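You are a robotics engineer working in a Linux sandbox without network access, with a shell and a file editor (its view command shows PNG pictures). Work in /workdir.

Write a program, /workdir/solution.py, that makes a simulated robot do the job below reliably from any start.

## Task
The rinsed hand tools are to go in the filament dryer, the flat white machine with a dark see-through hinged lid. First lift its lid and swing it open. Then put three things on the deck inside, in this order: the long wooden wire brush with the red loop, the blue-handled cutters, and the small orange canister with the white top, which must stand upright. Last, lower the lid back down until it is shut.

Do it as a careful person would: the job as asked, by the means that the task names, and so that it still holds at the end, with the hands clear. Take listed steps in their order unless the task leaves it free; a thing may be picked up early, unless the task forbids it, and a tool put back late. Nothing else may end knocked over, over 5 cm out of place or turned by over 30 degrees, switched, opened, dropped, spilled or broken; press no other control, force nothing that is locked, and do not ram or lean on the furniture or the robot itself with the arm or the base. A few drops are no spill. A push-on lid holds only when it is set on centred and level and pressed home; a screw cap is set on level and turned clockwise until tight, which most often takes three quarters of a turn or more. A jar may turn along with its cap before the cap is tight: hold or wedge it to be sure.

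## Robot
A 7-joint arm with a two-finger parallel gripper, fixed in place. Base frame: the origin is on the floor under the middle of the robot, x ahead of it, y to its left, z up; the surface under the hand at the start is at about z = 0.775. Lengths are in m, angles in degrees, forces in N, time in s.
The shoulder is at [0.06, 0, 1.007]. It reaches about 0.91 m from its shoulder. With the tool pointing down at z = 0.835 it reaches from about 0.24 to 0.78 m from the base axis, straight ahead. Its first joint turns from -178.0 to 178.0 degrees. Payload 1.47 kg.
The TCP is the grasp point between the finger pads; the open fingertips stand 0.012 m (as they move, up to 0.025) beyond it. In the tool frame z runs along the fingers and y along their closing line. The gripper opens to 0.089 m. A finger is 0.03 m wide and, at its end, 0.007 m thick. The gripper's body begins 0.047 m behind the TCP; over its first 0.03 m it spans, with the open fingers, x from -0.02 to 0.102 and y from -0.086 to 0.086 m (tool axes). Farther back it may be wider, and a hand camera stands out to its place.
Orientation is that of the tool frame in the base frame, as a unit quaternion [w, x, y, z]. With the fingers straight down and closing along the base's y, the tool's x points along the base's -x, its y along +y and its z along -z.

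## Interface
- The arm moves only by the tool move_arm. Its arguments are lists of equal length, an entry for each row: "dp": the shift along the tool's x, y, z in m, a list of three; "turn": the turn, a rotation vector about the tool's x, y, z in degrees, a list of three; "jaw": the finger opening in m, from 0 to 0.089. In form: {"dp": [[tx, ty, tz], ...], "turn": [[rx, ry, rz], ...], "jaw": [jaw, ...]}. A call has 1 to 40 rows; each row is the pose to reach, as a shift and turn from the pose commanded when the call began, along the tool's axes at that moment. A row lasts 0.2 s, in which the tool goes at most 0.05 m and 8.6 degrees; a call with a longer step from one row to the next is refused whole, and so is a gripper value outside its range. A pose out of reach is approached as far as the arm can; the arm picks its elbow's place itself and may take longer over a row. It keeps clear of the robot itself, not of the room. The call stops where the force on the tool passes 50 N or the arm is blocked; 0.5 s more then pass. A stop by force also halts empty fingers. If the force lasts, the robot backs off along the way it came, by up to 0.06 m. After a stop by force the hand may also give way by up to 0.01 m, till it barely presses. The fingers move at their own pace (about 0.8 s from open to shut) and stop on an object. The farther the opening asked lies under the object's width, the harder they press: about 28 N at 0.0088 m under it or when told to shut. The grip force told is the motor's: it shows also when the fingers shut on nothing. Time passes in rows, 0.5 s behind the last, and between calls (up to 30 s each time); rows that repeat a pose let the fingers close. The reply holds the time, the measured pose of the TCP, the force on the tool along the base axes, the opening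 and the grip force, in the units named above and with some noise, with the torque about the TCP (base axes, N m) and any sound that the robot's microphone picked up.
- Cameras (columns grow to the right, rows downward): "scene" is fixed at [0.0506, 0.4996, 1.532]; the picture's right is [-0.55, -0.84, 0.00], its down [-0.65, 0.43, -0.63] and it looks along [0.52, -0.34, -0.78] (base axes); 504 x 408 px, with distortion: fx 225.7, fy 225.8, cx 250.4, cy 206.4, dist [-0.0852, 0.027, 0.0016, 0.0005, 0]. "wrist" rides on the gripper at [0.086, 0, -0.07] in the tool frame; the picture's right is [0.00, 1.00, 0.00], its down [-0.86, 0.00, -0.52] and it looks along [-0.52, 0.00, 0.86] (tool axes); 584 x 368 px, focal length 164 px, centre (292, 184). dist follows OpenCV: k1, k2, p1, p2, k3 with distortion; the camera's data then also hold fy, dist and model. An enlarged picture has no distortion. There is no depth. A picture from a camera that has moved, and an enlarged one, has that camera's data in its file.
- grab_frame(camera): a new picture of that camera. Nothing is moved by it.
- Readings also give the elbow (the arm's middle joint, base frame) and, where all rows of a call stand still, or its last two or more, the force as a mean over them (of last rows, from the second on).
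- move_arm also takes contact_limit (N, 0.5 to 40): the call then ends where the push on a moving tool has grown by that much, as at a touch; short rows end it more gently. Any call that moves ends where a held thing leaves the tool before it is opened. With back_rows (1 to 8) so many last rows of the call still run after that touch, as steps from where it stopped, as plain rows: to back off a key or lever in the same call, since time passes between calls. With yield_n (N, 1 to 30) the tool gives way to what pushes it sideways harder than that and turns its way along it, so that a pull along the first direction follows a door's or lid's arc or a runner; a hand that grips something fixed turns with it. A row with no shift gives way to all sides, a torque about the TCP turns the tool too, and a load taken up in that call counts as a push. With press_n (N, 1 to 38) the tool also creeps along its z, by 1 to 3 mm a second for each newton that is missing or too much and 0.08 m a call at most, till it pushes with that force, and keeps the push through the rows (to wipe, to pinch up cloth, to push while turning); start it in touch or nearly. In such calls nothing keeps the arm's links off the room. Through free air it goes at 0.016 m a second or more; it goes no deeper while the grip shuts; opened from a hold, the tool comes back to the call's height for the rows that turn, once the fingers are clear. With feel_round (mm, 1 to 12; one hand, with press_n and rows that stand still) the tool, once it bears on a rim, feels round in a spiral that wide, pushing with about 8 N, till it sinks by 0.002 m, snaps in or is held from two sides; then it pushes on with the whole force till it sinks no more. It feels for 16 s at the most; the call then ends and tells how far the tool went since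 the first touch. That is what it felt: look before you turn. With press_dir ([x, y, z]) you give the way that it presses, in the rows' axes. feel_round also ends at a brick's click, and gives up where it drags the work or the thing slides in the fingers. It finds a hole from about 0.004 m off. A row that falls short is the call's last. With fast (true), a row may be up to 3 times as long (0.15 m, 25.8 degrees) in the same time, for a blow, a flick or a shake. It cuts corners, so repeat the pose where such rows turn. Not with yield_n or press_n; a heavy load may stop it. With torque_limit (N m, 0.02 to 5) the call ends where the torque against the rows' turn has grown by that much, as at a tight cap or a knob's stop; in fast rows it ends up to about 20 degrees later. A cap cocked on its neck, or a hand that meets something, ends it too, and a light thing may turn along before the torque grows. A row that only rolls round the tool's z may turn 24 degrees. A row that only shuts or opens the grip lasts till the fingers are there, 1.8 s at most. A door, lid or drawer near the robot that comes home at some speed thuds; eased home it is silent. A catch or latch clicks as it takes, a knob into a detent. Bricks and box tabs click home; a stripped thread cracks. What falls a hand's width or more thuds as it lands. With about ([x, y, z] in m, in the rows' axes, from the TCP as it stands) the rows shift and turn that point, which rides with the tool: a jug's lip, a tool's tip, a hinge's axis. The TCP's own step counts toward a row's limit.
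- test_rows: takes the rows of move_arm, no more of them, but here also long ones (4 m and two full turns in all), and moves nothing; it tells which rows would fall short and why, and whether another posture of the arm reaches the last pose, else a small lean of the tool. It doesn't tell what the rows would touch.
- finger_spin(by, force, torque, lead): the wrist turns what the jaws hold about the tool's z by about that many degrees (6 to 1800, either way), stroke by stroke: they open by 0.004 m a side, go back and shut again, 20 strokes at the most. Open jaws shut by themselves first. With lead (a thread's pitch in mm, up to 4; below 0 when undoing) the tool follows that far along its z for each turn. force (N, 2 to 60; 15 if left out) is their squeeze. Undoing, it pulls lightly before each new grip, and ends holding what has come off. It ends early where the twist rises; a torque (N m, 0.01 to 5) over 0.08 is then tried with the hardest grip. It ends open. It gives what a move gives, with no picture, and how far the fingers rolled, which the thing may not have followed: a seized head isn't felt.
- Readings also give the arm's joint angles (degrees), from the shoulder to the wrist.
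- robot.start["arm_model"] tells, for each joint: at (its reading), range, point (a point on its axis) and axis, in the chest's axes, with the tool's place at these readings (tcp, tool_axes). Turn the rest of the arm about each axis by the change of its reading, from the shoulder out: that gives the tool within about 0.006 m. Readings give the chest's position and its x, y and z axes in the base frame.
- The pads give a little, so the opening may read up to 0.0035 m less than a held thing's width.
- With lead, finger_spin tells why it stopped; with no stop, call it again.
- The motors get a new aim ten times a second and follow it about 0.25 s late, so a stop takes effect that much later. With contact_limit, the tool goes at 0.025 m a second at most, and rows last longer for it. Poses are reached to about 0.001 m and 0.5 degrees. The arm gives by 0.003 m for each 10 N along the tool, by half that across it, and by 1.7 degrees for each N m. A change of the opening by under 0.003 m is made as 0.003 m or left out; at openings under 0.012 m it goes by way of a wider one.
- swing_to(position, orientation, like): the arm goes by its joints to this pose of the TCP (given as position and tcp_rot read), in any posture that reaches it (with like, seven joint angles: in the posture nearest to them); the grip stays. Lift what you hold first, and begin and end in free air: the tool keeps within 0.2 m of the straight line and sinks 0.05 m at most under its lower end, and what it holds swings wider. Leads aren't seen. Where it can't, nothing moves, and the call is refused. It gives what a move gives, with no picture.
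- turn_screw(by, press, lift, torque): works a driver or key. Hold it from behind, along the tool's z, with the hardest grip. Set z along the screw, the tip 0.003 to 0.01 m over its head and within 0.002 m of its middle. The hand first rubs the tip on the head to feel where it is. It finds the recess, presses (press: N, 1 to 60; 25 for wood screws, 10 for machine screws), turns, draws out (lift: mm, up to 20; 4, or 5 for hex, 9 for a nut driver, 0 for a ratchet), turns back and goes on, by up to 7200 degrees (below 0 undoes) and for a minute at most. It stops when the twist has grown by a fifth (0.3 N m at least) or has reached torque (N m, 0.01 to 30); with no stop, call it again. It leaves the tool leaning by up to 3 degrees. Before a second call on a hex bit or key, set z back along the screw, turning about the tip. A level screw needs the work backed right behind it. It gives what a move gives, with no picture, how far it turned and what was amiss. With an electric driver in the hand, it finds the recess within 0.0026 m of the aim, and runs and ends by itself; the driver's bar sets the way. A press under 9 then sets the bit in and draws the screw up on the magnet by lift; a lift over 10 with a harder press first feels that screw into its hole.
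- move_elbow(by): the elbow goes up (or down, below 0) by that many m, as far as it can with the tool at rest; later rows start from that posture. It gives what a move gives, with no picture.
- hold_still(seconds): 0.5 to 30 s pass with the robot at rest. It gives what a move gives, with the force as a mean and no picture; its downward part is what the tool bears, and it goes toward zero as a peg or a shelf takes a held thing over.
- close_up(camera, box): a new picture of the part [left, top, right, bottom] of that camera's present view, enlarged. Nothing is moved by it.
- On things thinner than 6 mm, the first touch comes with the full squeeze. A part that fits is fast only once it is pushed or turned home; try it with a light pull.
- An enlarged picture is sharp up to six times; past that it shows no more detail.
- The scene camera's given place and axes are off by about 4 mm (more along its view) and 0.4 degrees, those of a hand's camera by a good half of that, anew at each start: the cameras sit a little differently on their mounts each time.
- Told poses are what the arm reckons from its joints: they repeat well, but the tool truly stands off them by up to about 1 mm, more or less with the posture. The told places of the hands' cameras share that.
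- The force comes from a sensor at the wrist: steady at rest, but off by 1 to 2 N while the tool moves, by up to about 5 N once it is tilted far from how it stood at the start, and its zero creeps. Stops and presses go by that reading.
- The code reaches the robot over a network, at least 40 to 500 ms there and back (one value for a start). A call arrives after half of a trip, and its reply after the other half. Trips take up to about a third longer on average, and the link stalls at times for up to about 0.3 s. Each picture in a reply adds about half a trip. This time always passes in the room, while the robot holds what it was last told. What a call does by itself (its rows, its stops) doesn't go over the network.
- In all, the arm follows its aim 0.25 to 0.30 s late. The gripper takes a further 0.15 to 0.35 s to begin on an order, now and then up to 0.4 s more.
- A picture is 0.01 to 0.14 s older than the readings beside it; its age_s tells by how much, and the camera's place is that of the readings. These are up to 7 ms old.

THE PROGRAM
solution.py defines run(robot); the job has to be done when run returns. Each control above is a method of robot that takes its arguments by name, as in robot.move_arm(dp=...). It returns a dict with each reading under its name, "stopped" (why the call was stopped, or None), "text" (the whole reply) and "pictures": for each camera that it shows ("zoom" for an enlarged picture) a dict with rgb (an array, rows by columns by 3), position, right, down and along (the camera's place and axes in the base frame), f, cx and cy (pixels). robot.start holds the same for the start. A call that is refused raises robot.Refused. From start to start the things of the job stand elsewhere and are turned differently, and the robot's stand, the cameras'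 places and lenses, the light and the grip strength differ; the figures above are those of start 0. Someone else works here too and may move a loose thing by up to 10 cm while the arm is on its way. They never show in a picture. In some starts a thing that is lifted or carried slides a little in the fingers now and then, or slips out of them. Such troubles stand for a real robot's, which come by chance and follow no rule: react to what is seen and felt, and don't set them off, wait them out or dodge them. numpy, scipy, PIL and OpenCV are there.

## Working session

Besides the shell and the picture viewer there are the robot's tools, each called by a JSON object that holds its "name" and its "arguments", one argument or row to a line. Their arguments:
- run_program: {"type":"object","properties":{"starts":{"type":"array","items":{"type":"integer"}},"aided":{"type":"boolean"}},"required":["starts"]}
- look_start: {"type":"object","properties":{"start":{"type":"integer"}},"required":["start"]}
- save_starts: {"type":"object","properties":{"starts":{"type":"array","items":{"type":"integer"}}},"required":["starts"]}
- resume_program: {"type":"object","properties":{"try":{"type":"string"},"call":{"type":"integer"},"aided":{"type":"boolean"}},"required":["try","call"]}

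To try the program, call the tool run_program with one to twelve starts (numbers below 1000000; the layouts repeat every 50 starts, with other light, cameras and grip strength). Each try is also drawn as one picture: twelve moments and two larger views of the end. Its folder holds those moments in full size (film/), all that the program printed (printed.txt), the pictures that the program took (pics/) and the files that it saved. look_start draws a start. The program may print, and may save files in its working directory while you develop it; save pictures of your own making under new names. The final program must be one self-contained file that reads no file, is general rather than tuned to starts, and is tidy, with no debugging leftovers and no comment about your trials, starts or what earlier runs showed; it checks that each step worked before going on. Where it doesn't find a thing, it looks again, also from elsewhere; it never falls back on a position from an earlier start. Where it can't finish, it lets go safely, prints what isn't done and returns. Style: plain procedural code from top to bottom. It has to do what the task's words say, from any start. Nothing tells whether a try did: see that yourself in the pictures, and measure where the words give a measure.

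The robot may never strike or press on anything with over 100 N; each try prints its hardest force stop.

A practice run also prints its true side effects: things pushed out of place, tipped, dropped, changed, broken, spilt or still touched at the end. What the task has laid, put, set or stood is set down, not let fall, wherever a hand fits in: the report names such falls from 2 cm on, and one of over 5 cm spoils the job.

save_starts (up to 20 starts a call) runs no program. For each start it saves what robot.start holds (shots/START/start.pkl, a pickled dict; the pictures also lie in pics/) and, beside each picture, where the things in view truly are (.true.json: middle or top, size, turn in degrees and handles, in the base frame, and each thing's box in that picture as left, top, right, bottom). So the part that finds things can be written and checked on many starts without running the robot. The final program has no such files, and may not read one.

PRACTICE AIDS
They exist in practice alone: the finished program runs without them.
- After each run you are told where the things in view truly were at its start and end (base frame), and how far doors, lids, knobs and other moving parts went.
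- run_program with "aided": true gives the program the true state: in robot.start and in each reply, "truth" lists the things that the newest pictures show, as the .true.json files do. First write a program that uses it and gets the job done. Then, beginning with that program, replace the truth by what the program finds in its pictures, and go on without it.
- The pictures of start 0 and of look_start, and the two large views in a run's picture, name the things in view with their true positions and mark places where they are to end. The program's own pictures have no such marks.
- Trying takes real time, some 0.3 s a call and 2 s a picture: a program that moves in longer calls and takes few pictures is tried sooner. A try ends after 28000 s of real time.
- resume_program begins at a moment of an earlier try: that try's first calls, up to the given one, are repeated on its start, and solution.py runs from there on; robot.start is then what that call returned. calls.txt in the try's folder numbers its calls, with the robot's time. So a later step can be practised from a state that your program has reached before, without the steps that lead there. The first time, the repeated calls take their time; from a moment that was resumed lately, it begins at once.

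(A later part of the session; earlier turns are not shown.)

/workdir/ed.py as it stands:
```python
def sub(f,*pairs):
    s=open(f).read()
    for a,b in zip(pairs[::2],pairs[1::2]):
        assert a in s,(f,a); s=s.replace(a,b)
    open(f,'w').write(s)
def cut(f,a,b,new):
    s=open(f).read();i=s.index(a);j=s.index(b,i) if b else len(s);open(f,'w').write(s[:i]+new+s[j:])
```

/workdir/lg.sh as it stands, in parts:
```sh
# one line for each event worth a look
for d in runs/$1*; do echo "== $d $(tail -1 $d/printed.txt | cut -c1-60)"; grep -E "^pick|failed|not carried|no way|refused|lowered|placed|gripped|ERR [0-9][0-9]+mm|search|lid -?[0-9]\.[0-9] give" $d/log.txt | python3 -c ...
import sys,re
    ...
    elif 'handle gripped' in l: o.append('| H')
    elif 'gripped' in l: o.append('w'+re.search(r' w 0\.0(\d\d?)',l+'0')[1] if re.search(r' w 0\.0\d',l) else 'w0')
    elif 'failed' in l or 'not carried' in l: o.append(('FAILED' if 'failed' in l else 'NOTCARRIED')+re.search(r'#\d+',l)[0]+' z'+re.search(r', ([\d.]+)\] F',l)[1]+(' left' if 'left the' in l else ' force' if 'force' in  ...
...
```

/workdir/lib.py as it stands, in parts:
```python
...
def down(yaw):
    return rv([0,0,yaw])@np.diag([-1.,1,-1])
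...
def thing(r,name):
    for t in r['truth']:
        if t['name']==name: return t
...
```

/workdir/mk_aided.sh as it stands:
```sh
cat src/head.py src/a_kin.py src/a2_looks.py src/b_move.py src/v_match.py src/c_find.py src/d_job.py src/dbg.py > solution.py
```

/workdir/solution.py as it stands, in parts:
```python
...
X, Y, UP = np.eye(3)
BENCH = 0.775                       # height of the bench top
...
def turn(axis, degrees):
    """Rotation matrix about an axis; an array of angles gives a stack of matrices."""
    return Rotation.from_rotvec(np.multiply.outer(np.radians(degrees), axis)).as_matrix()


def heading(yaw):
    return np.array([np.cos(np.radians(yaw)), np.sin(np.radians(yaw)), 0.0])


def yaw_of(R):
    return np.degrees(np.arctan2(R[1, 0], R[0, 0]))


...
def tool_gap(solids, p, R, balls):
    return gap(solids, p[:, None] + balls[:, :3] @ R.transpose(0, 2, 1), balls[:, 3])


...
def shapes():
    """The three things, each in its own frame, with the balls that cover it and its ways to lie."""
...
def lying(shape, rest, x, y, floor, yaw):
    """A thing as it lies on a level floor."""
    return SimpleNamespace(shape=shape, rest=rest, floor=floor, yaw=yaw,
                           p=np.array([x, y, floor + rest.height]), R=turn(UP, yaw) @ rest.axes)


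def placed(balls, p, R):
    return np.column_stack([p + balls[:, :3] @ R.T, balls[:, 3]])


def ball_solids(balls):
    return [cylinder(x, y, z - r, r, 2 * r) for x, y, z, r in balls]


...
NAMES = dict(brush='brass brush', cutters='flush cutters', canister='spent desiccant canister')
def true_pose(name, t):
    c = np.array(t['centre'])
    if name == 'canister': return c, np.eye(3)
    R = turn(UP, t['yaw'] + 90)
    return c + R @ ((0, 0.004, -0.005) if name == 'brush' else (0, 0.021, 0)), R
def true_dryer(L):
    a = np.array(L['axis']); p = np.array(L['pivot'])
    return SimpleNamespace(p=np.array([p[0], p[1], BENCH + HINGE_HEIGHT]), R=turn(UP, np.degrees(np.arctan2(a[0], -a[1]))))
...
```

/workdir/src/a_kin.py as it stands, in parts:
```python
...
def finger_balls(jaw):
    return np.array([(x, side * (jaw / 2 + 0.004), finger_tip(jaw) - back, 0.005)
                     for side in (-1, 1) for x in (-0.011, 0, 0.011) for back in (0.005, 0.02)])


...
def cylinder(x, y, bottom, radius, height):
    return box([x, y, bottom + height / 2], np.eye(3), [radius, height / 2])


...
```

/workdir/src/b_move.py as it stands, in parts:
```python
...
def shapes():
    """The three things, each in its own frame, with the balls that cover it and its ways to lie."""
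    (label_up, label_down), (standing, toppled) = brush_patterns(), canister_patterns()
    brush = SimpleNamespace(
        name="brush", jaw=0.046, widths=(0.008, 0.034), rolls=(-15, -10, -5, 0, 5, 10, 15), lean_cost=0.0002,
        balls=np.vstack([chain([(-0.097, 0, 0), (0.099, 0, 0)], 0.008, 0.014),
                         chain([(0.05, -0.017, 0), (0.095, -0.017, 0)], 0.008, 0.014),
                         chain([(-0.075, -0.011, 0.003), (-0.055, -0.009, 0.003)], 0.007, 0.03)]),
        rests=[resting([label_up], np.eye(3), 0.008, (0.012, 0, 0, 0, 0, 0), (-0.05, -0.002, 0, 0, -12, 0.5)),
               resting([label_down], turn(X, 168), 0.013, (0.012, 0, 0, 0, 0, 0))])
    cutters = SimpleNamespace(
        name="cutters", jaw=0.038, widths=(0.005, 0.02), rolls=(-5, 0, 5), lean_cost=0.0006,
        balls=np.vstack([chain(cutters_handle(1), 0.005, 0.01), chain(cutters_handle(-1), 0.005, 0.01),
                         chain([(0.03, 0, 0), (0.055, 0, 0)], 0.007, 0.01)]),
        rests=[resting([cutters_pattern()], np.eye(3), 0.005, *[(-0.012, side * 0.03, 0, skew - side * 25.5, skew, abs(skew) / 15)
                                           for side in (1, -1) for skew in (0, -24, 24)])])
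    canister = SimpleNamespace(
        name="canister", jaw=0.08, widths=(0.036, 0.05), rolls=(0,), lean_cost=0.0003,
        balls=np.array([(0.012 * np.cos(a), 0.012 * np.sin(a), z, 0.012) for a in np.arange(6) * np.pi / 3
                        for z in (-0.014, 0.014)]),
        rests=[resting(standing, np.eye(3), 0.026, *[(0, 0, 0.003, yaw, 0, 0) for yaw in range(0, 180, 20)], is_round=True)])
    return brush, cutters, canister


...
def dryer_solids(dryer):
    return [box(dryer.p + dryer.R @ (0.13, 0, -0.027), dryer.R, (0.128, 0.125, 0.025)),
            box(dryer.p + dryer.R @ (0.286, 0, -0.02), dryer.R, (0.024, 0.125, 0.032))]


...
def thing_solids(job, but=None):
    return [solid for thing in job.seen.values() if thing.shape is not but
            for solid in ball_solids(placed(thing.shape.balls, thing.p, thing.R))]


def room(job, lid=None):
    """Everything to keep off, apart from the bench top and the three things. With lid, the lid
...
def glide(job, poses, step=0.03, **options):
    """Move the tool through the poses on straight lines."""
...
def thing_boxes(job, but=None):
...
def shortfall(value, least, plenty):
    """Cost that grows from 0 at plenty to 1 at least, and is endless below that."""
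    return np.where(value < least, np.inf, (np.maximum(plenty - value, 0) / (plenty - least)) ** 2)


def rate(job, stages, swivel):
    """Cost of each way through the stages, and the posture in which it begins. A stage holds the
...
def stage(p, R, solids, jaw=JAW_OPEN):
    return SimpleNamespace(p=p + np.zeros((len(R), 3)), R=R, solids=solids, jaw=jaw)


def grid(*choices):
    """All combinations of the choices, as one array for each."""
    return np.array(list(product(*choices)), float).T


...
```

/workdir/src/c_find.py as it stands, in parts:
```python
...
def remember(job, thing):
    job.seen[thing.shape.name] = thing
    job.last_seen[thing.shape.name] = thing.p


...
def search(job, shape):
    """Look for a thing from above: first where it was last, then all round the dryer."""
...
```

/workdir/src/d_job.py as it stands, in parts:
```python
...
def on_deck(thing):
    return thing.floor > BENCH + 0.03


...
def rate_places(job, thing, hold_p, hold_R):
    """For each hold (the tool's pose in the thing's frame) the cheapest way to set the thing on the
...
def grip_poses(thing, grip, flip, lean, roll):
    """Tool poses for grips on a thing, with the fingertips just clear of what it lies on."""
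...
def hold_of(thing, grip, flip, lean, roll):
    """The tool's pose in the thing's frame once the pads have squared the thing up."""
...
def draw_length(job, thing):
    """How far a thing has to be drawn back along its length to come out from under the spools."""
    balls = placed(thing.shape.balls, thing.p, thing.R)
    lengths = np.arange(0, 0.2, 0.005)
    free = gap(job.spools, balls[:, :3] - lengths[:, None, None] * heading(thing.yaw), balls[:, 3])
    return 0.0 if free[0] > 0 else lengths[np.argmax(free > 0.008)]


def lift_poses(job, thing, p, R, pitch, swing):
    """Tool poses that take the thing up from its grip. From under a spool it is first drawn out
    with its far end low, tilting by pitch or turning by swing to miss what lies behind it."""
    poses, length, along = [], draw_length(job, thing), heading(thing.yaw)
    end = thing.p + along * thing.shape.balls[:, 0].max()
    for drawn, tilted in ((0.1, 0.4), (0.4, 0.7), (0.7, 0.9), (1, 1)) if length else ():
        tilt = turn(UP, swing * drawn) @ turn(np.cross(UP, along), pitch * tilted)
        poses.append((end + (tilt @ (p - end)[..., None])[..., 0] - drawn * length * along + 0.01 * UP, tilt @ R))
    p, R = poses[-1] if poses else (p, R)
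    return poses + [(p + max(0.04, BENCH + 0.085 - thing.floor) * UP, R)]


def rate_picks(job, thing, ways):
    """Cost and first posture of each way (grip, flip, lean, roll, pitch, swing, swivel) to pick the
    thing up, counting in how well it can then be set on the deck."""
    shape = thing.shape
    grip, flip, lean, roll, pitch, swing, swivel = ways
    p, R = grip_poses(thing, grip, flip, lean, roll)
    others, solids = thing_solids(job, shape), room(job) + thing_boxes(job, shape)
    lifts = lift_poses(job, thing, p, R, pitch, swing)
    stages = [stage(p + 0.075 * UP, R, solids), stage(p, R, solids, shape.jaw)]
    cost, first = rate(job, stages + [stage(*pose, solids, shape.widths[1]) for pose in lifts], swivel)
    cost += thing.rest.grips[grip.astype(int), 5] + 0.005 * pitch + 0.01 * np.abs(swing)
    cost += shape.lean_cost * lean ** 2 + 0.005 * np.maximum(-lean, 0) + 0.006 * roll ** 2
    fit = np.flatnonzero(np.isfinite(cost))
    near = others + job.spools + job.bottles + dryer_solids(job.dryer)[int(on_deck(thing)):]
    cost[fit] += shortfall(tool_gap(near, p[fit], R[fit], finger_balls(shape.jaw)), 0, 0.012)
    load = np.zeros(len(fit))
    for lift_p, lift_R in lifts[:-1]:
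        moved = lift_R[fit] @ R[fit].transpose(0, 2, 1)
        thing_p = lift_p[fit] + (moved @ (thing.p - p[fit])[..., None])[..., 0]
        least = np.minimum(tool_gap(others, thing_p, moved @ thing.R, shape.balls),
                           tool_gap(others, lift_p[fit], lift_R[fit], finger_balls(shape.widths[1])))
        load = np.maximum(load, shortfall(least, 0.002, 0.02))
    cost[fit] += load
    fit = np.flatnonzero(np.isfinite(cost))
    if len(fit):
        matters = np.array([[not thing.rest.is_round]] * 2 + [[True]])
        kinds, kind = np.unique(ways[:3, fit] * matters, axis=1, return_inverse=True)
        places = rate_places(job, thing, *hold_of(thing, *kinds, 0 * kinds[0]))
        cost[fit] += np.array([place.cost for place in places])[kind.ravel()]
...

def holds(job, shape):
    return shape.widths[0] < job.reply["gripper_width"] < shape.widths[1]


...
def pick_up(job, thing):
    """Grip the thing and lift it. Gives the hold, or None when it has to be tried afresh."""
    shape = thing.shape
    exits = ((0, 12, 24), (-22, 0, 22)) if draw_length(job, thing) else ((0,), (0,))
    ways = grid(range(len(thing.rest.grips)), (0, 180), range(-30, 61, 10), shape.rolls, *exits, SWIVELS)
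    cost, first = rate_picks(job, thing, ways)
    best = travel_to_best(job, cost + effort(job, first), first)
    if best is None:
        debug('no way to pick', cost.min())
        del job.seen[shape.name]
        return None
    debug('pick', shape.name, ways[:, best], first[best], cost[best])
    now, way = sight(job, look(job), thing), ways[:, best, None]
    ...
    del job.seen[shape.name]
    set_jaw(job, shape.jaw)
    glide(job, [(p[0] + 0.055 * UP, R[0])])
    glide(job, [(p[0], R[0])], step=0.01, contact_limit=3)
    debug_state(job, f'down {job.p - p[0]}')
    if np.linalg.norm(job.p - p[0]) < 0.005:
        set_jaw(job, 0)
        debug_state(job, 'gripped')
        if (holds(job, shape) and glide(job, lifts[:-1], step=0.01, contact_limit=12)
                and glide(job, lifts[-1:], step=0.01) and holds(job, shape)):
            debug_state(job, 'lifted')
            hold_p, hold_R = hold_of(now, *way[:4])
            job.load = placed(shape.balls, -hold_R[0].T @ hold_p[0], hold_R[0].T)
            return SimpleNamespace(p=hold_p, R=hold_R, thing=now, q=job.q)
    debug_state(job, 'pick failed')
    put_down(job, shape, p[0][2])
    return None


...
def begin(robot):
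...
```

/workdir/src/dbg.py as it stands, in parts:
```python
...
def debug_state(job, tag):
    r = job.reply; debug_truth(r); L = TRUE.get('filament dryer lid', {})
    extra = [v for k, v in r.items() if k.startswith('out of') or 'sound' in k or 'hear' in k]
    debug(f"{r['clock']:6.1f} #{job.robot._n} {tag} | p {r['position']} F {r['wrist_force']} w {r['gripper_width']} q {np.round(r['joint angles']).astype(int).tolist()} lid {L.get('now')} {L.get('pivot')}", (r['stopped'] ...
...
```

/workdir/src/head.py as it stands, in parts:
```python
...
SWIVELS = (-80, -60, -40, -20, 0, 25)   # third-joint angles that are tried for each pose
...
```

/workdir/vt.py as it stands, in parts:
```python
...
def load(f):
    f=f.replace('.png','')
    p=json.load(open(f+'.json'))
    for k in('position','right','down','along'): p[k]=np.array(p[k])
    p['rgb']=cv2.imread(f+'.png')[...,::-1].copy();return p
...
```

```bash
cd /workdir && cat > lay.py <<'E'
import json,numpy as np
G={};exec(open('solution.py').read(),G);globals().update(G)
def layout(n):
    T={}
    for c in('scene','wrist'):
        d=json.load(open(f'shots/{n}/pics/000_{c}.true.json'));d=d if isinstance(d,list) else d.get('things',d)
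        for t in d:T[t['name']]=t
    return T
if __name__=='__main__':
  sh=shapes()
  for n in range(40):
    T=layout(n);D=true_dryer(T['filament dryer lid']);o=f'{n:2d} hinge {D.p[:2].round(2)} {yaw_of(D.R):3.0f}'
    th={}
    for s in sh:
        if NAMES[s.name] in T:
            p,R=true_pose(s.name,T[NAMES[s.name]]);th[s.name]=lying(s,s.rests[0],*p[:2],BENCH,yaw_of(R));o+=f' {s.name[:3]} {(D.R.T@(p-D.p))[:2].round(2)}'
    if len(th)==3:
        b=th['brush'];oth=[x for k in('cutters','canister') for x in ball_solids(placed(th[k].shape.balls,th[k].p,th[k].R))]
        al=heading(b.yaw);end=b.p+.099*al
        for sw in(-20,-10,0,10,20):
            g=[tool_gap(oth,(end+turn(UP,sw*d/.09)@(b.p-end)-d*al)[None],(turn(UP,sw*d/.09)@b.R)[None],b.shape.balls)[0] for d in np.arange(0,.091,.01)]
            o+=f' {1000*min(g[:7]):4.0f}/{1000*min(g):<3.0f}'
    print(o)
E
python3 lay.py
```

```text
 0 hinge [0.41 0.21]  45 bru [0.34 0.48] cut [0.25 0.29] can [0.42 0.26]   -5/-12   18/12    41/40    56/28    47/17 
 1 hinge [0.34 0.21]  45 bru [0.34 0.48] cut [0.07 0.24] can [0.26 0.21]   91/65    95/64   104/81   119/107  137/137
 2 hinge [0.34 0.21]  45 bru [0.34 0.48] cut [0.05 0.28] can [0.2  0.25]   90/58   104/79   122/109  142/142  158/158
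 3 hinge [0.44 0.17]  45 bru [0.34 0.48] cut [0.19 0.21] can [0.34 0.28]   42/41    26/13    19/-9    22/7     38/37 
 4 hinge [ 0.33 -0.19]   0 bru [0.34 0.48] cut [0.45 0.21] can [0.23 0.4 ]   47/41    63/60    77/77    77/70    77/46 
 5 hinge [0.41 0.14]  45 bru [0.34 0.48] cut [0.17 0.33] can [0.37 0.19]   47/32    70/63    92/79   103/75   104/87 
 6 hinge [0.37 0.17]  45 bru [0.34 0.48] cut [0.39 0.19] can [0.24 0.36]   27/15    46/41    66/66    69/44    65/36 
 7 hinge [ 0.33 -0.09]   0 bru [0.34 0.48] cut [0.2  0.24] can [0.44 0.2 ]   51/23    60/32    75/61    95/86   108/78 
 8 hinge [0.34 0.21]  45 bru [0.34 0.48] cut [0.12 0.24] can [0.25 0.3 ]   23/-9    40/24    61/58    82/82    92/92 
 9 hinge [0.37 0.17]  45 bru [0.34 0.48] cut [0.23 0.32] can [0.48 0.22]   -9/-10    3/-1    25/25    41/41    50/50 
10 hinge [ 0.28 -0.24]   0 bru [0.34 0.48] cut [0.2 0.3] can [0.49 0.29]   64/34    82/59   102/89   105/87    85/57 
11 hinge [0.37 0.17]  45 bru [0.34 0.48] cut [0.18 0.32] can [0.32 0.2 ]   25/1     45/34    67/63    86/76    93/93 
12 hinge [ 0.28 -0.54]   0 bru [0.34 0.48] cut [0.02 0.26] can [0.51 0.34]  149/149  148/148  134/134  114/105   95/75 
13 hinge [ 0.33 -0.19]   0 bru [0.34 0.48] cut [0.1  0.24] can [0.48 0.32]  131/131  128/128  110/108   91/78    73/50 
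14 hinge [0.41 0.21]  45 bru [0.34 0.48] cut [0.17 0.35] can [0.35 0.3 ]   30/30    11/6     -6/-15   -7/-14   12/12 
15 hinge [0.41 0.14]  45 bru [0.34 0.48] cut [-0.02  0.27] can [0.2  0.34]   57/40    79/73   102/102  111/111  111/111
16 hinge [ 0.33 -0.14]   0 bru [0.34 0.48] cut [0.27 0.28] can [0.51 0.22]  -12/-12    9/-3    31/29    47/47    54/54 
17 hinge [0.37 0.17]  45 bru [0.34 0.48] cut [0.3  0.26] can [0.15 0.36]   38/17    33/5     24/-3    24/8     38/37 
18 hinge [0.41 0.14]  45 bru [0.34 0.48] cut [0.09 0.26] can [0.28 0.33]  -16/-18   -0/-5    22/22    38/38    46/46 
19 hinge [ 0.33 -0.14]   0 bru [0.34 0.48] cut [0.06 0.29] can [0.46 0.2 ]  174/146  170/163  152/133  138/109  128/96 
20 hinge [ 0.33 -0.14]   0 bru [0.34 0.48] cut [0.13 0.3 ] can [0.27 0.36]   -2/-12   18/13    37/37    43/43    43/43 
21 hinge [0.41 0.14]  45 bru [0.34 0.48] cut [0.25 0.23] can [0.48 0.26]   31/1     49/30    70/62    91/85    89/58 
22 hinge [ 0.33 -0.09]   0 bru [0.34 0.48] cut [0.31 0.28] can [0.5  0.21]   -8/-10    1/-9    17/-1    35/27    54/52 
23 hinge [ 0.33 -0.14]   0 bru [0.34 0.48] cut [0.38 0.24] can [0.51 0.33]   49/49    30/23    15/-2    17/2     34/32 
24 hinge [ 0.28 -0.24]   0 bru [0.34 0.48] cut [0.13 0.26] can [0.51 0.22]   96/65   113/92   133/124  155/131  141/109
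25 hinge [ 0.28 -0.24]   0 bru [0.34 0.48] cut [0.28 0.32] can [0.52 0.25]  -10/-10   -5/-9    12/12    12/12    12/12 
26 hinge [0.34 0.21]  45 bru [0.34 0.48] cut [0.22 0.31] can [0.35 0.2 ]   37/12    58/43    80/67    92/71    92/92 
27 hinge [0.44 0.17]  45 bru [0.34 0.48] cut [0.17 0.23] can [0.42 0.34]   67/67    64/64    47/46    28/19    10/-11
28 hinge [ 0.28 -0.54]   0 bru [0.34 0.48] cut [0.43 0.29] can [0.17 0.33]   85/66    82/82    65/60    45/31    27/3  
29 hinge [0.37 0.17]  45 bru [0.34 0.48] cut [0.21 0.31] can [0.46 0.32]   17/-10   26/3     44/37    65/50    47/23 
30 hinge [ 0.24 -0.37] -45 bru [0.34 0.48] cut [0.34 0.32] can [0.18 0.27]    1/-10   -9/-9   -10/-10   -9/-12  -11/-11
31 hinge [0.44 0.17]  45 bru [0.34 0.48] cut [0.18 0.31] can [0.25 0.37]   19/10    38/34    55/55    56/56    56/56 
32 hinge [0.37 0.17]  45 bru [0.34 0.48] cut [0.27 0.25] can [0.34 0.33]    5/5     -8/-14  -16/-16  -12/-12    4/4  
33 hinge [ 0.28 -0.24]   0 bru [0.34 0.48] cut [0.47 0.28] can [0.17 0.35]   91/76   114/107  106/101   86/73    68/44 
34 hinge [0.41 0.14]  45 bru [0.34 0.48] cut [0.43 0.2 ] can [0.21 0.33]   53/35    75/68    98/98   109/81    97/65 
35 hinge [0.34 0.21]  45 bru [0.34 0.48] cut [0.18 0.25] can [0.3  0.26]   42/25    38/9     46/24    62/52    80/80 
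36 hinge [0.41 0.21]  45 bru [0.34 0.48] cut [0.43 0.19] can [0.22 0.22]  106/74   109/89   100/71    97/69    84/52 
37 hinge [ 0.28 -0.24]   0 bru [0.34 0.48] cut [0.14 0.3 ] can [0.46 0.34]   79/49    98/79    87/87    68/59    49/29 
38 hinge [0.41 0.14]  45 bru [0.34 0.48] cut [0.42 0.26] can [0.17 0.35]   58/58    43/38    21/9      7/-10   14/4  
39 hinge [0.41 0.14]  45 bru [0.34 0.48] cut [0.19 0.28] can [0.47 0.33]   64/47    86/80   100/98    81/67    63/39 
```

```bash
cd /workdir && cat ed.py && python3 - <<'E'
from ed import *
f='src/d_job.py'
cut(f,'def lift_poses','def holds','''def lift_poses(job, thing, p, R, pitch, swing):
    """Tool poses that lift the thing from its grip. One that lies under a spool is only drawn out and
    levelled again, its far end low, tilting by pitch and turning by swing to miss what lies behind it."""
    poses, length, along = [], draw_length(job, thing), heading(thing.yaw)
    if not length:
        return [(p + max(0.04, BENCH + 0.085 - thing.floor) * UP, R)]
    end = thing.p + along * thing.shape.balls[:, 0].max()
    for drawn, tilted in ((0.1, 0.4), (0.3, 0.65), (0.5, 0.8), (0.75, 0.9), (1, 1), (1, 0)):
        tilt = turn(UP, swing * drawn) @ turn(np.cross(UP, along), pitch * tilted)
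        poses.append((end + (tilt @ (p - end)[..., None])[..., 0] - drawn * length * along + 0.007 * UP, tilt @ R))
    return poses


def rate_picks(job, thing, ways):
    """Cost and first posture of each way (grip, flip, lean, roll, pitch, swing, swivel) to pick the
    thing up, counting in how well it can then be put down."""
    shape = thing.shape
    grip, flip, lean, roll, pitch, swing, swivel = ways
    p, R = grip_poses(thing, grip, flip, lean, roll)
    others, solids = thing_solids(job, shape), room(job) + thing_boxes(job, shape)
    lifts = lift_poses(job, thing, p, R, pitch, swing)
    stages = [stage(p + 0.075 * UP, R, solids), stage(p, R, solids, shape.jaw)]
    cost, first = rate(job, stages + [stage(*pose, solids, shape.widths[1]) for pose in lifts], swivel)
    cost += thing.rest.grips[grip.astype(int), 5] + 0.015 * pitch + 0.008 * np.abs(swing)
    cost += shape.lean_cost * lean ** 2 + 0.005 * np.maximum(-lean, 0) + 0.006 * roll ** 2
    fit = np.flatnonzero(np.isfinite(cost))
    near = others + job.spools + job.bottles + dryer_solids(job.dryer)[int(on_deck(thing)):]
    cost[fit] += shortfall(tool_gap(near, p[fit], R[fit], finger_balls(shape.jaw)), 0, 0.012)
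    if draw_length(job, thing):
        gaps = []
        for lift_p, lift_R in lifts:
            moved = lift_R[fit] @ R[fit].transpose(0, 2, 1)
            thing_p = lift_p[fit] + (moved @ (thing.p - p[fit])[..., None])[..., 0]
            gaps.append(np.minimum(tool_gap(others + job.bottles, thing_p, moved @ thing.R, shape.balls),
                                   tool_gap(others, lift_p[fit], lift_R[fit], finger_balls(shape.jaw))))
        cost[fit] += shortfall(np.min(gaps, 0), 0.002, 0.02) + shortfall(gaps[-1], 0.006, 0.04)
    elif len(fit):
        matters = np.array([[not thing.rest.is_round]] * 2 + [[True]])
        kinds, kind = np.unique(ways[:3, fit] * matters, axis=1, return_inverse=True)
        places = rate_places(job, thing, *hold_of(thing, *kinds, 0 * kinds[0]))
        cost[fit] += np.array([place.cost for place in places])[kind.ravel()]
    return cost, first


''')
sub(f,'''    """Grip the thing and lift it. Gives the hold, or None when it has to be tried afresh."""
    shape = thing.shape
    exits = ((0, 12, 24), (-22, 0, 22)) if draw_length(job, thing) else ((0,), (0,))
''','''    """Grip the thing and lift it. Gives the hold, or None when it has to be taken afresh."""
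    shape = thing.shape
    exits = ((0, 12, 24), range(-45, 46, 15)) if draw_length(job, thing) else ((0,), (0,))
''','''        if (holds(job, shape) and glide(job, lifts[:-1], step=0.01, contact_limit=12)
                and glide(job, lifts[-1:], step=0.01) and holds(job, shape)):
''','''        if holds(job, shape) and draw_length(job, now):
            glide(job, lifts, step=0.01, contact_limit=12)
            debug_state(job, 'drawn')
            job.last_seen[shape.name] = job.p
        elif holds(job, shape) and glide(job, lifts, step=0.01) and holds(job, shape):
''',"debug_state(job, 'pick failed')","debug_state(job, 'pick over' if holds(job, shape) else 'pick failed')")
sub('src/b_move.py','(0.012, 0, 0, 0, 0, 0), (-0.05, -0.002, 0, 0, -12, 0.5))','(0.012, 0, 0, 0, 0, 0), (0.03, 0, 0, 0, 0, 0.4),\n                       (-0.05, -0.002, 0, 0, -12, 4))')
E
sh mk_aided.sh; cat > plan.py <<'E'
"""offline: plan of the draw for each saved layout"""
from lay import *
import pickle,sys,time
def mkjob(n):
    st=pickle.load(open(f'shots/{n}/start.pkl','rb'));T=layout(n)
    job=begin(SimpleNamespace(start=st));job.dryer=D=true_dryer(T['filament dryer lid']);job.lid=88.;job.sunk=2
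    job.spools=[cylinder(*(D.p+D.R@(u,v,0))[:2],BENCH,.1,.068) for u,v in((.447,.563),(.2465,.563),(.455,.762),(.25,.767),(.042,.553),(.351,-.264),(.065,-.294))]
    job.bottles=[cylinder(*(D.p+D.R@(.008,.402,0))[:2],BENCH,.04,.162)]
    for s in job.shapes:
        p,R=true_pose(s.name,T[NAMES[s.name]]);remember(job,lying(s,s.rests[0],*p[:2],BENCH,yaw_of(R)))
    return job
def best(job,thing):
    exits=((0,12,24),range(-45,46,15)) if draw_length(job,thing) else ((0,),(0,))
    ways=grid(range(len(thing.rest.grips)),(0,180),range(-30,61,10),thing.shape.rolls,*exits,SWIVELS)
    cost,first=rate_picks(job,thing,ways);k=cost.argmin();return ways[:,k],cost[k]
if __name__=='__main__':
  for n in map(int,sys.argv[1:]):
    job=mkjob(n);b=job.seen['brush'];t=time.time();w,c=best(job,b);t=time.time()-t;L=draw_length(job,b);al=heading(b.yaw);end=b.p+.099*al
    p=end+turn(UP,w[5])@(b.p-end)-L*al;b2=lying(b.shape,b.rest,*p[:2],BENCH,b.yaw+w[5]);remember(job,b2);w2,c2=best(job,b2)
    print(n,f'{t:.0f}s L{L:.3f}',w.astype(int),f'{c:.1f} then L{draw_length(job,b2):.3f}',w2.astype(int),f'{c2:.1f}',flush=True)
E
export OMP_NUM_THREADS=1; (python3 plan.py $(seq 0 19) > /tmp/a.txt &  python3 plan.py $(seq 20 39) > /tmp/b.txt; wait); cat /tmp/a.txt /tmp/b.txt
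```

```text
def sub(f,*pairs):
    s=open(f).read()
    for a,b in zip(pairs[::2],pairs[1::2]):
        assert a in s,(f,a); s=s.replace(a,b)
    open(f,'w').write(s)
def cut(f,a,b,new):
    s=open(f).read();i=s.index(a);j=s.index(b,i) if b else len(s);open(f,'w').write(s[:i]+new+s[j:])
0 6s L0.095 [  2   0  40 -10   0   0 -80] 5.8 then L0.000 [  0   0  30 -10   0   0 -80] 1.3
1 7s L0.095 [  2   0  40  -5   0   0 -80] 5.0 then L0.000 [  0   0  30  -5   0   0 -80] 0.7
2 7s L0.095 [  2   0  40  -5   0   0 -80] 5.0 then L0.000 [  0   0  30  -5   0   0 -80] 0.7
3 7s L0.095 [  2   0  30 -10   0 -30 -40] 5.8 then L0.000 [  0   0  30   0   0   0 -20] 0.3
4 16s L0.095 [  0   0  60  10   0   0 -40] 2.4 then L0.000 [  0 180  20   0   0   0   0] 0.1
5 9s L0.095 [  0   0  60  10  12 -15 -80] 3.4 then L0.000 [  0   0  20   0   0   0 -20] 0.2
6 7s L0.095 [  2   0  20  -5   0   0 -60] 4.6 then L0.000 [  0   0  20  -5   0   0 -60] 1.0
7 14s L0.095 [  0   0  60  10   0   0 -60] 2.6 then L0.000 [  0   0  20   0   0   0 -20] 0.2
8 7s L0.095 [  2   0  30  -5   0   0 -80] 5.5 then L0.000 [  0   0  30  -5   0   0 -80] 0.7
9 8s L0.095 [  2   0  10 -10   0  15 -80] 5.5 then L0.000 [  0   0  20 -15   0   0 -60] 1.8
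10 25s L0.095 [ 0  0 60 10  0  0  0] 2.3 then L0.000 [  0 180  20   0   0   0   0] 0.1
11 9s L0.095 [  2   0  20  -5   0   0 -60] 4.5 then L0.000 [  0   0  30   0   0   0 -80] 0.5
12 25s L0.095 [  0   0  60  10   0 -15   0] 2.4 then L0.000 [ 0  0 30  0  0  0  0] 0.2
13 19s L0.095 [  0   0  60  10   0   0 -40] 2.4 then L0.000 [  0 180  20   0   0   0   0] 0.1
14 6s L0.095 [  2   0  20 -15   0 -15 -60] 7.9 then L0.000 [  0   0  30  -5   0   0 -40] 0.7
15 10s L0.095 [  0   0  60  10   0   0 -80] 3.1 then L0.000 [  0   0  20   0   0   0 -40] 0.4
16 17s L0.095 [  0   0  60  10   0   0 -60] 3.0 then L0.000 [ 0  0 20  0  0  0  0] 0.1
17 8s L0.095 [  2   0  10 -10   0  15 -80] 5.8 then L0.000 [  0   0  20 -15   0   0 -60] 1.8
18 8s L0.095 [  2 180   0  10   0  15 -40] 5.3 then L0.000 [  0 180  20  15   0   0 -20] 1.5
19 16s L0.095 [  0   0  60  10   0   0 -60] 2.5 then L0.000 [ 0  0 20  0  0  0  0] 0.1
20 13s L0.095 [  0   0  60  15   0   0 -60] 3.7 then L0.000 [  0 180  20   0   0   0 -20] 0.3
21 9s L0.095 [  0   0  60  10   0   0 -80] 3.1 then L0.000 [  0   0  20   0   0   0 -40] 0.4
22 13s L0.095 [  0   0  60  15  12 -45 -60] 4.3 then L0.000 [ 0  0 30  5  0  0  0] 0.4
23 16s L0.095 [  0   0  60  10   0 -15 -40] 2.6 then L0.000 [ 0  0 20  0  0  0  0] 0.1
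24 23s L0.095 [ 0  0 60 10  0  0  0] 2.3 then L0.000 [  0 180  20   0   0   0   0] 0.1
25 24s L0.095 [  0   0  60  15   0  15 -60] 3.2 then L0.000 [ 0  0 20  0  0  0  0] 0.1
26 7s L0.095 [  2   0  30  -5   0   0 -80] 5.1 then L0.000 [  0   0  30  -5   0   0 -80] 0.7
27 7s L0.095 [  2   0  30 -10   0   0 -60] 5.1 then L0.000 [  0   0  30 -10   0   0 -60] 1.1
28 24s L0.095 [  0   0  60  10   0 -15   0] 2.4 then L0.000 [ 0  0 30  0  0  0  0] 0.2
29 9s L0.095 [  2   0  20  -5   0   0 -60] 4.7 then L0.000 [  0   0  30   0   0   0 -80] 0.5
30 7s L0.095 [  2   0  30 -10   0 -30 -60] 6.0 then L0.000 [  0   0  30   0   0   0 -20] 0.3
31 7s L0.095 [  2   0  10 -15  12   0 -40] 6.1 then L0.000 [  0   0  50  -5   0   0 -80] 2.2
32 8s L0.095 [  2   0  10 -15   0 -45 -20] 6.7 then L0.000 [ 0  0 30  5  0  0  0] 0.4
33 23s L0.095 [ 0  0 60 10  0  0  0] 2.3 then L0.000 [  0 180  20   0   0   0   0] 0.1
34 10s L0.095 [  0   0  60  10   0   0 -80] 3.1 then L0.000 [  0   0  20   0   0   0 -40] 0.4
35 7s L0.095 [  2   0  20 -10   0   0 -60] 6.0 then L0.000 [  0   0  30  -5   0   0 -80] 0.7
36 6s L0.095 [  2   0  40 -10   0   0 -80] 5.4 then L0.000 [  0   0  30 -10   0   0 -80] 1.3
37 23s L0.095 [ 0  0 60 10  0  0  0] 2.3 then L0.000 [  0 180  20   0   0   0   0] 0.1
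38 9s L0.095 [  0   0  60  10  12 -15 -80] 3.4 then L0.000 [  0   0  20   0   0   0 -20] 0.2
39 9s L0.095 [  0   0  60  10   0   0 -80] 3.1 then L0.000 [  0   0  20   0   0   0 -40] 0.4
```

```bash
cd /workdir && python3 - <<'E'
from ed import *
f='src/d_job.py'
sub(f,'''    exits = ((0, 12, 24), range(-45, 46, 15)) if draw_length(job, thing) else ((0,), (0,))
    ways = grid(range(len(thing.rest.grips)), (0, 180), range(-30, 61, 10), shape.rolls, *exits, SWIVELS)
''','''    ways = pick_ways(job, thing)
''','''def rate_picks(job, thing, ways):
    """Cost and first posture of each way (grip, flip, lean, roll, pitch, swing, swivel) to pick the
    thing up, counting in how well it can then be put down."""''','''def pick_ways(job, thing):
    """Ways (grip, flip, lean, roll, pitch, swing, swivel) to take a thing; to draw it out, by its near end."""
    grips, exits = range(len(thing.rest.grips)), ((0,), (0,))
    if draw_length(job, thing):
        grips, exits = [thing.rest.grips[:, 0].argmin()], ((0, 12, 24), range(-45, 46, 15))
    return grid(grips, (0, 180), range(-30, 61, 10), thing.shape.rolls, *exits, SWIVELS)


def rate_picks(job, thing, ways):
    """Cost and first posture of each way to take the thing, counting in how well it can then be put down."""''')
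sub('src/b_move.py','turn(X, 168), 0.013, (0.012, 0, 0, 0, 0, 0))','turn(X, 168), 0.013, (0.012, 0, 0, 0, 0, 0), (0.03, 0, 0, 0, 0, 0.4),\n                       (-0.05, -0.002, 0, 0, 12, 4))')
sub('plan.py','''    exits=((0,12,24),range(-45,46,15)) if draw_length(job,thing) else ((0,),(0,))
    ways=grid(range(len(thing.rest.grips)),(0,180),range(-30,61,10),thing.shape.rolls,*exits,SWIVELS)
''','    ways=pick_ways(job,thing)\n')
sub('lg.sh','|gripped|','|gripped|drawn|',"    elif 'gripped' in l","    elif 'drawn' in l: o.append('drawn'+re.search(r' w 0\\.0(\\d*)|$',l)[0][6:8]+(' STOP' if 'stopped' in l else ''))\n    elif 'gripped' in l")
E
sh mk_aided.sh; export OMP_NUM_THREADS=1; (python3 plan.py 4 14 18 20 22 > /tmp/a.txt &  python3 plan.py 25 30 31 32 38 > /tmp/b.txt; wait); cat /tmp/a.txt /tmp/b.txt
```

```text
4 9s L0.095 [ 2  0 10  0  0  0  0] 4.0 then L0.000 [  0 180  20   0   0   0   0] 0.1
14 2s L0.095 [  2   0  20 -15   0 -15 -60] 7.9 then L0.000 [  0   0  30  -5   0   0 -40] 0.7
18 3s L0.095 [  2 180   0  10   0  15 -40] 5.3 then L0.000 [  0 180  20  15   0   0 -20] 1.5
20 7s L0.095 [  2   0  10   0   0  15 -40] 4.3 then L0.000 [  0   0  20   0   0   0 -40] 0.3
22 7s L0.095 [  2   0  10   0   0  15 -60] 4.4 then L0.000 [  0   0  20   0   0   0 -60] 0.3
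25 13s L0.095 [  2 180   0   0   0  30   0] 4.3 then L0.000 [ 0  0 20  0  0  0  0] 0.1
30 3s L0.095 [  2   0  30 -10   0 -30 -60] 6.0 then L0.000 [  0   0  30   0   0   0 -20] 0.3
31 2s L0.095 [  2   0  10 -15  12   0 -40] 6.1 then L0.000 [  0   0  50  -5   0   0 -80] 2.2
32 3s L0.095 [  2   0  10 -15   0 -45 -20] 6.7 then L0.000 [ 0  0 30  5  0  0  0] 0.4
38 4s L0.095 [  2   0  10  -5   0 -15 -40] 4.5 then L0.000 [  0   0  20   0   0   0 -20] 0.2
```

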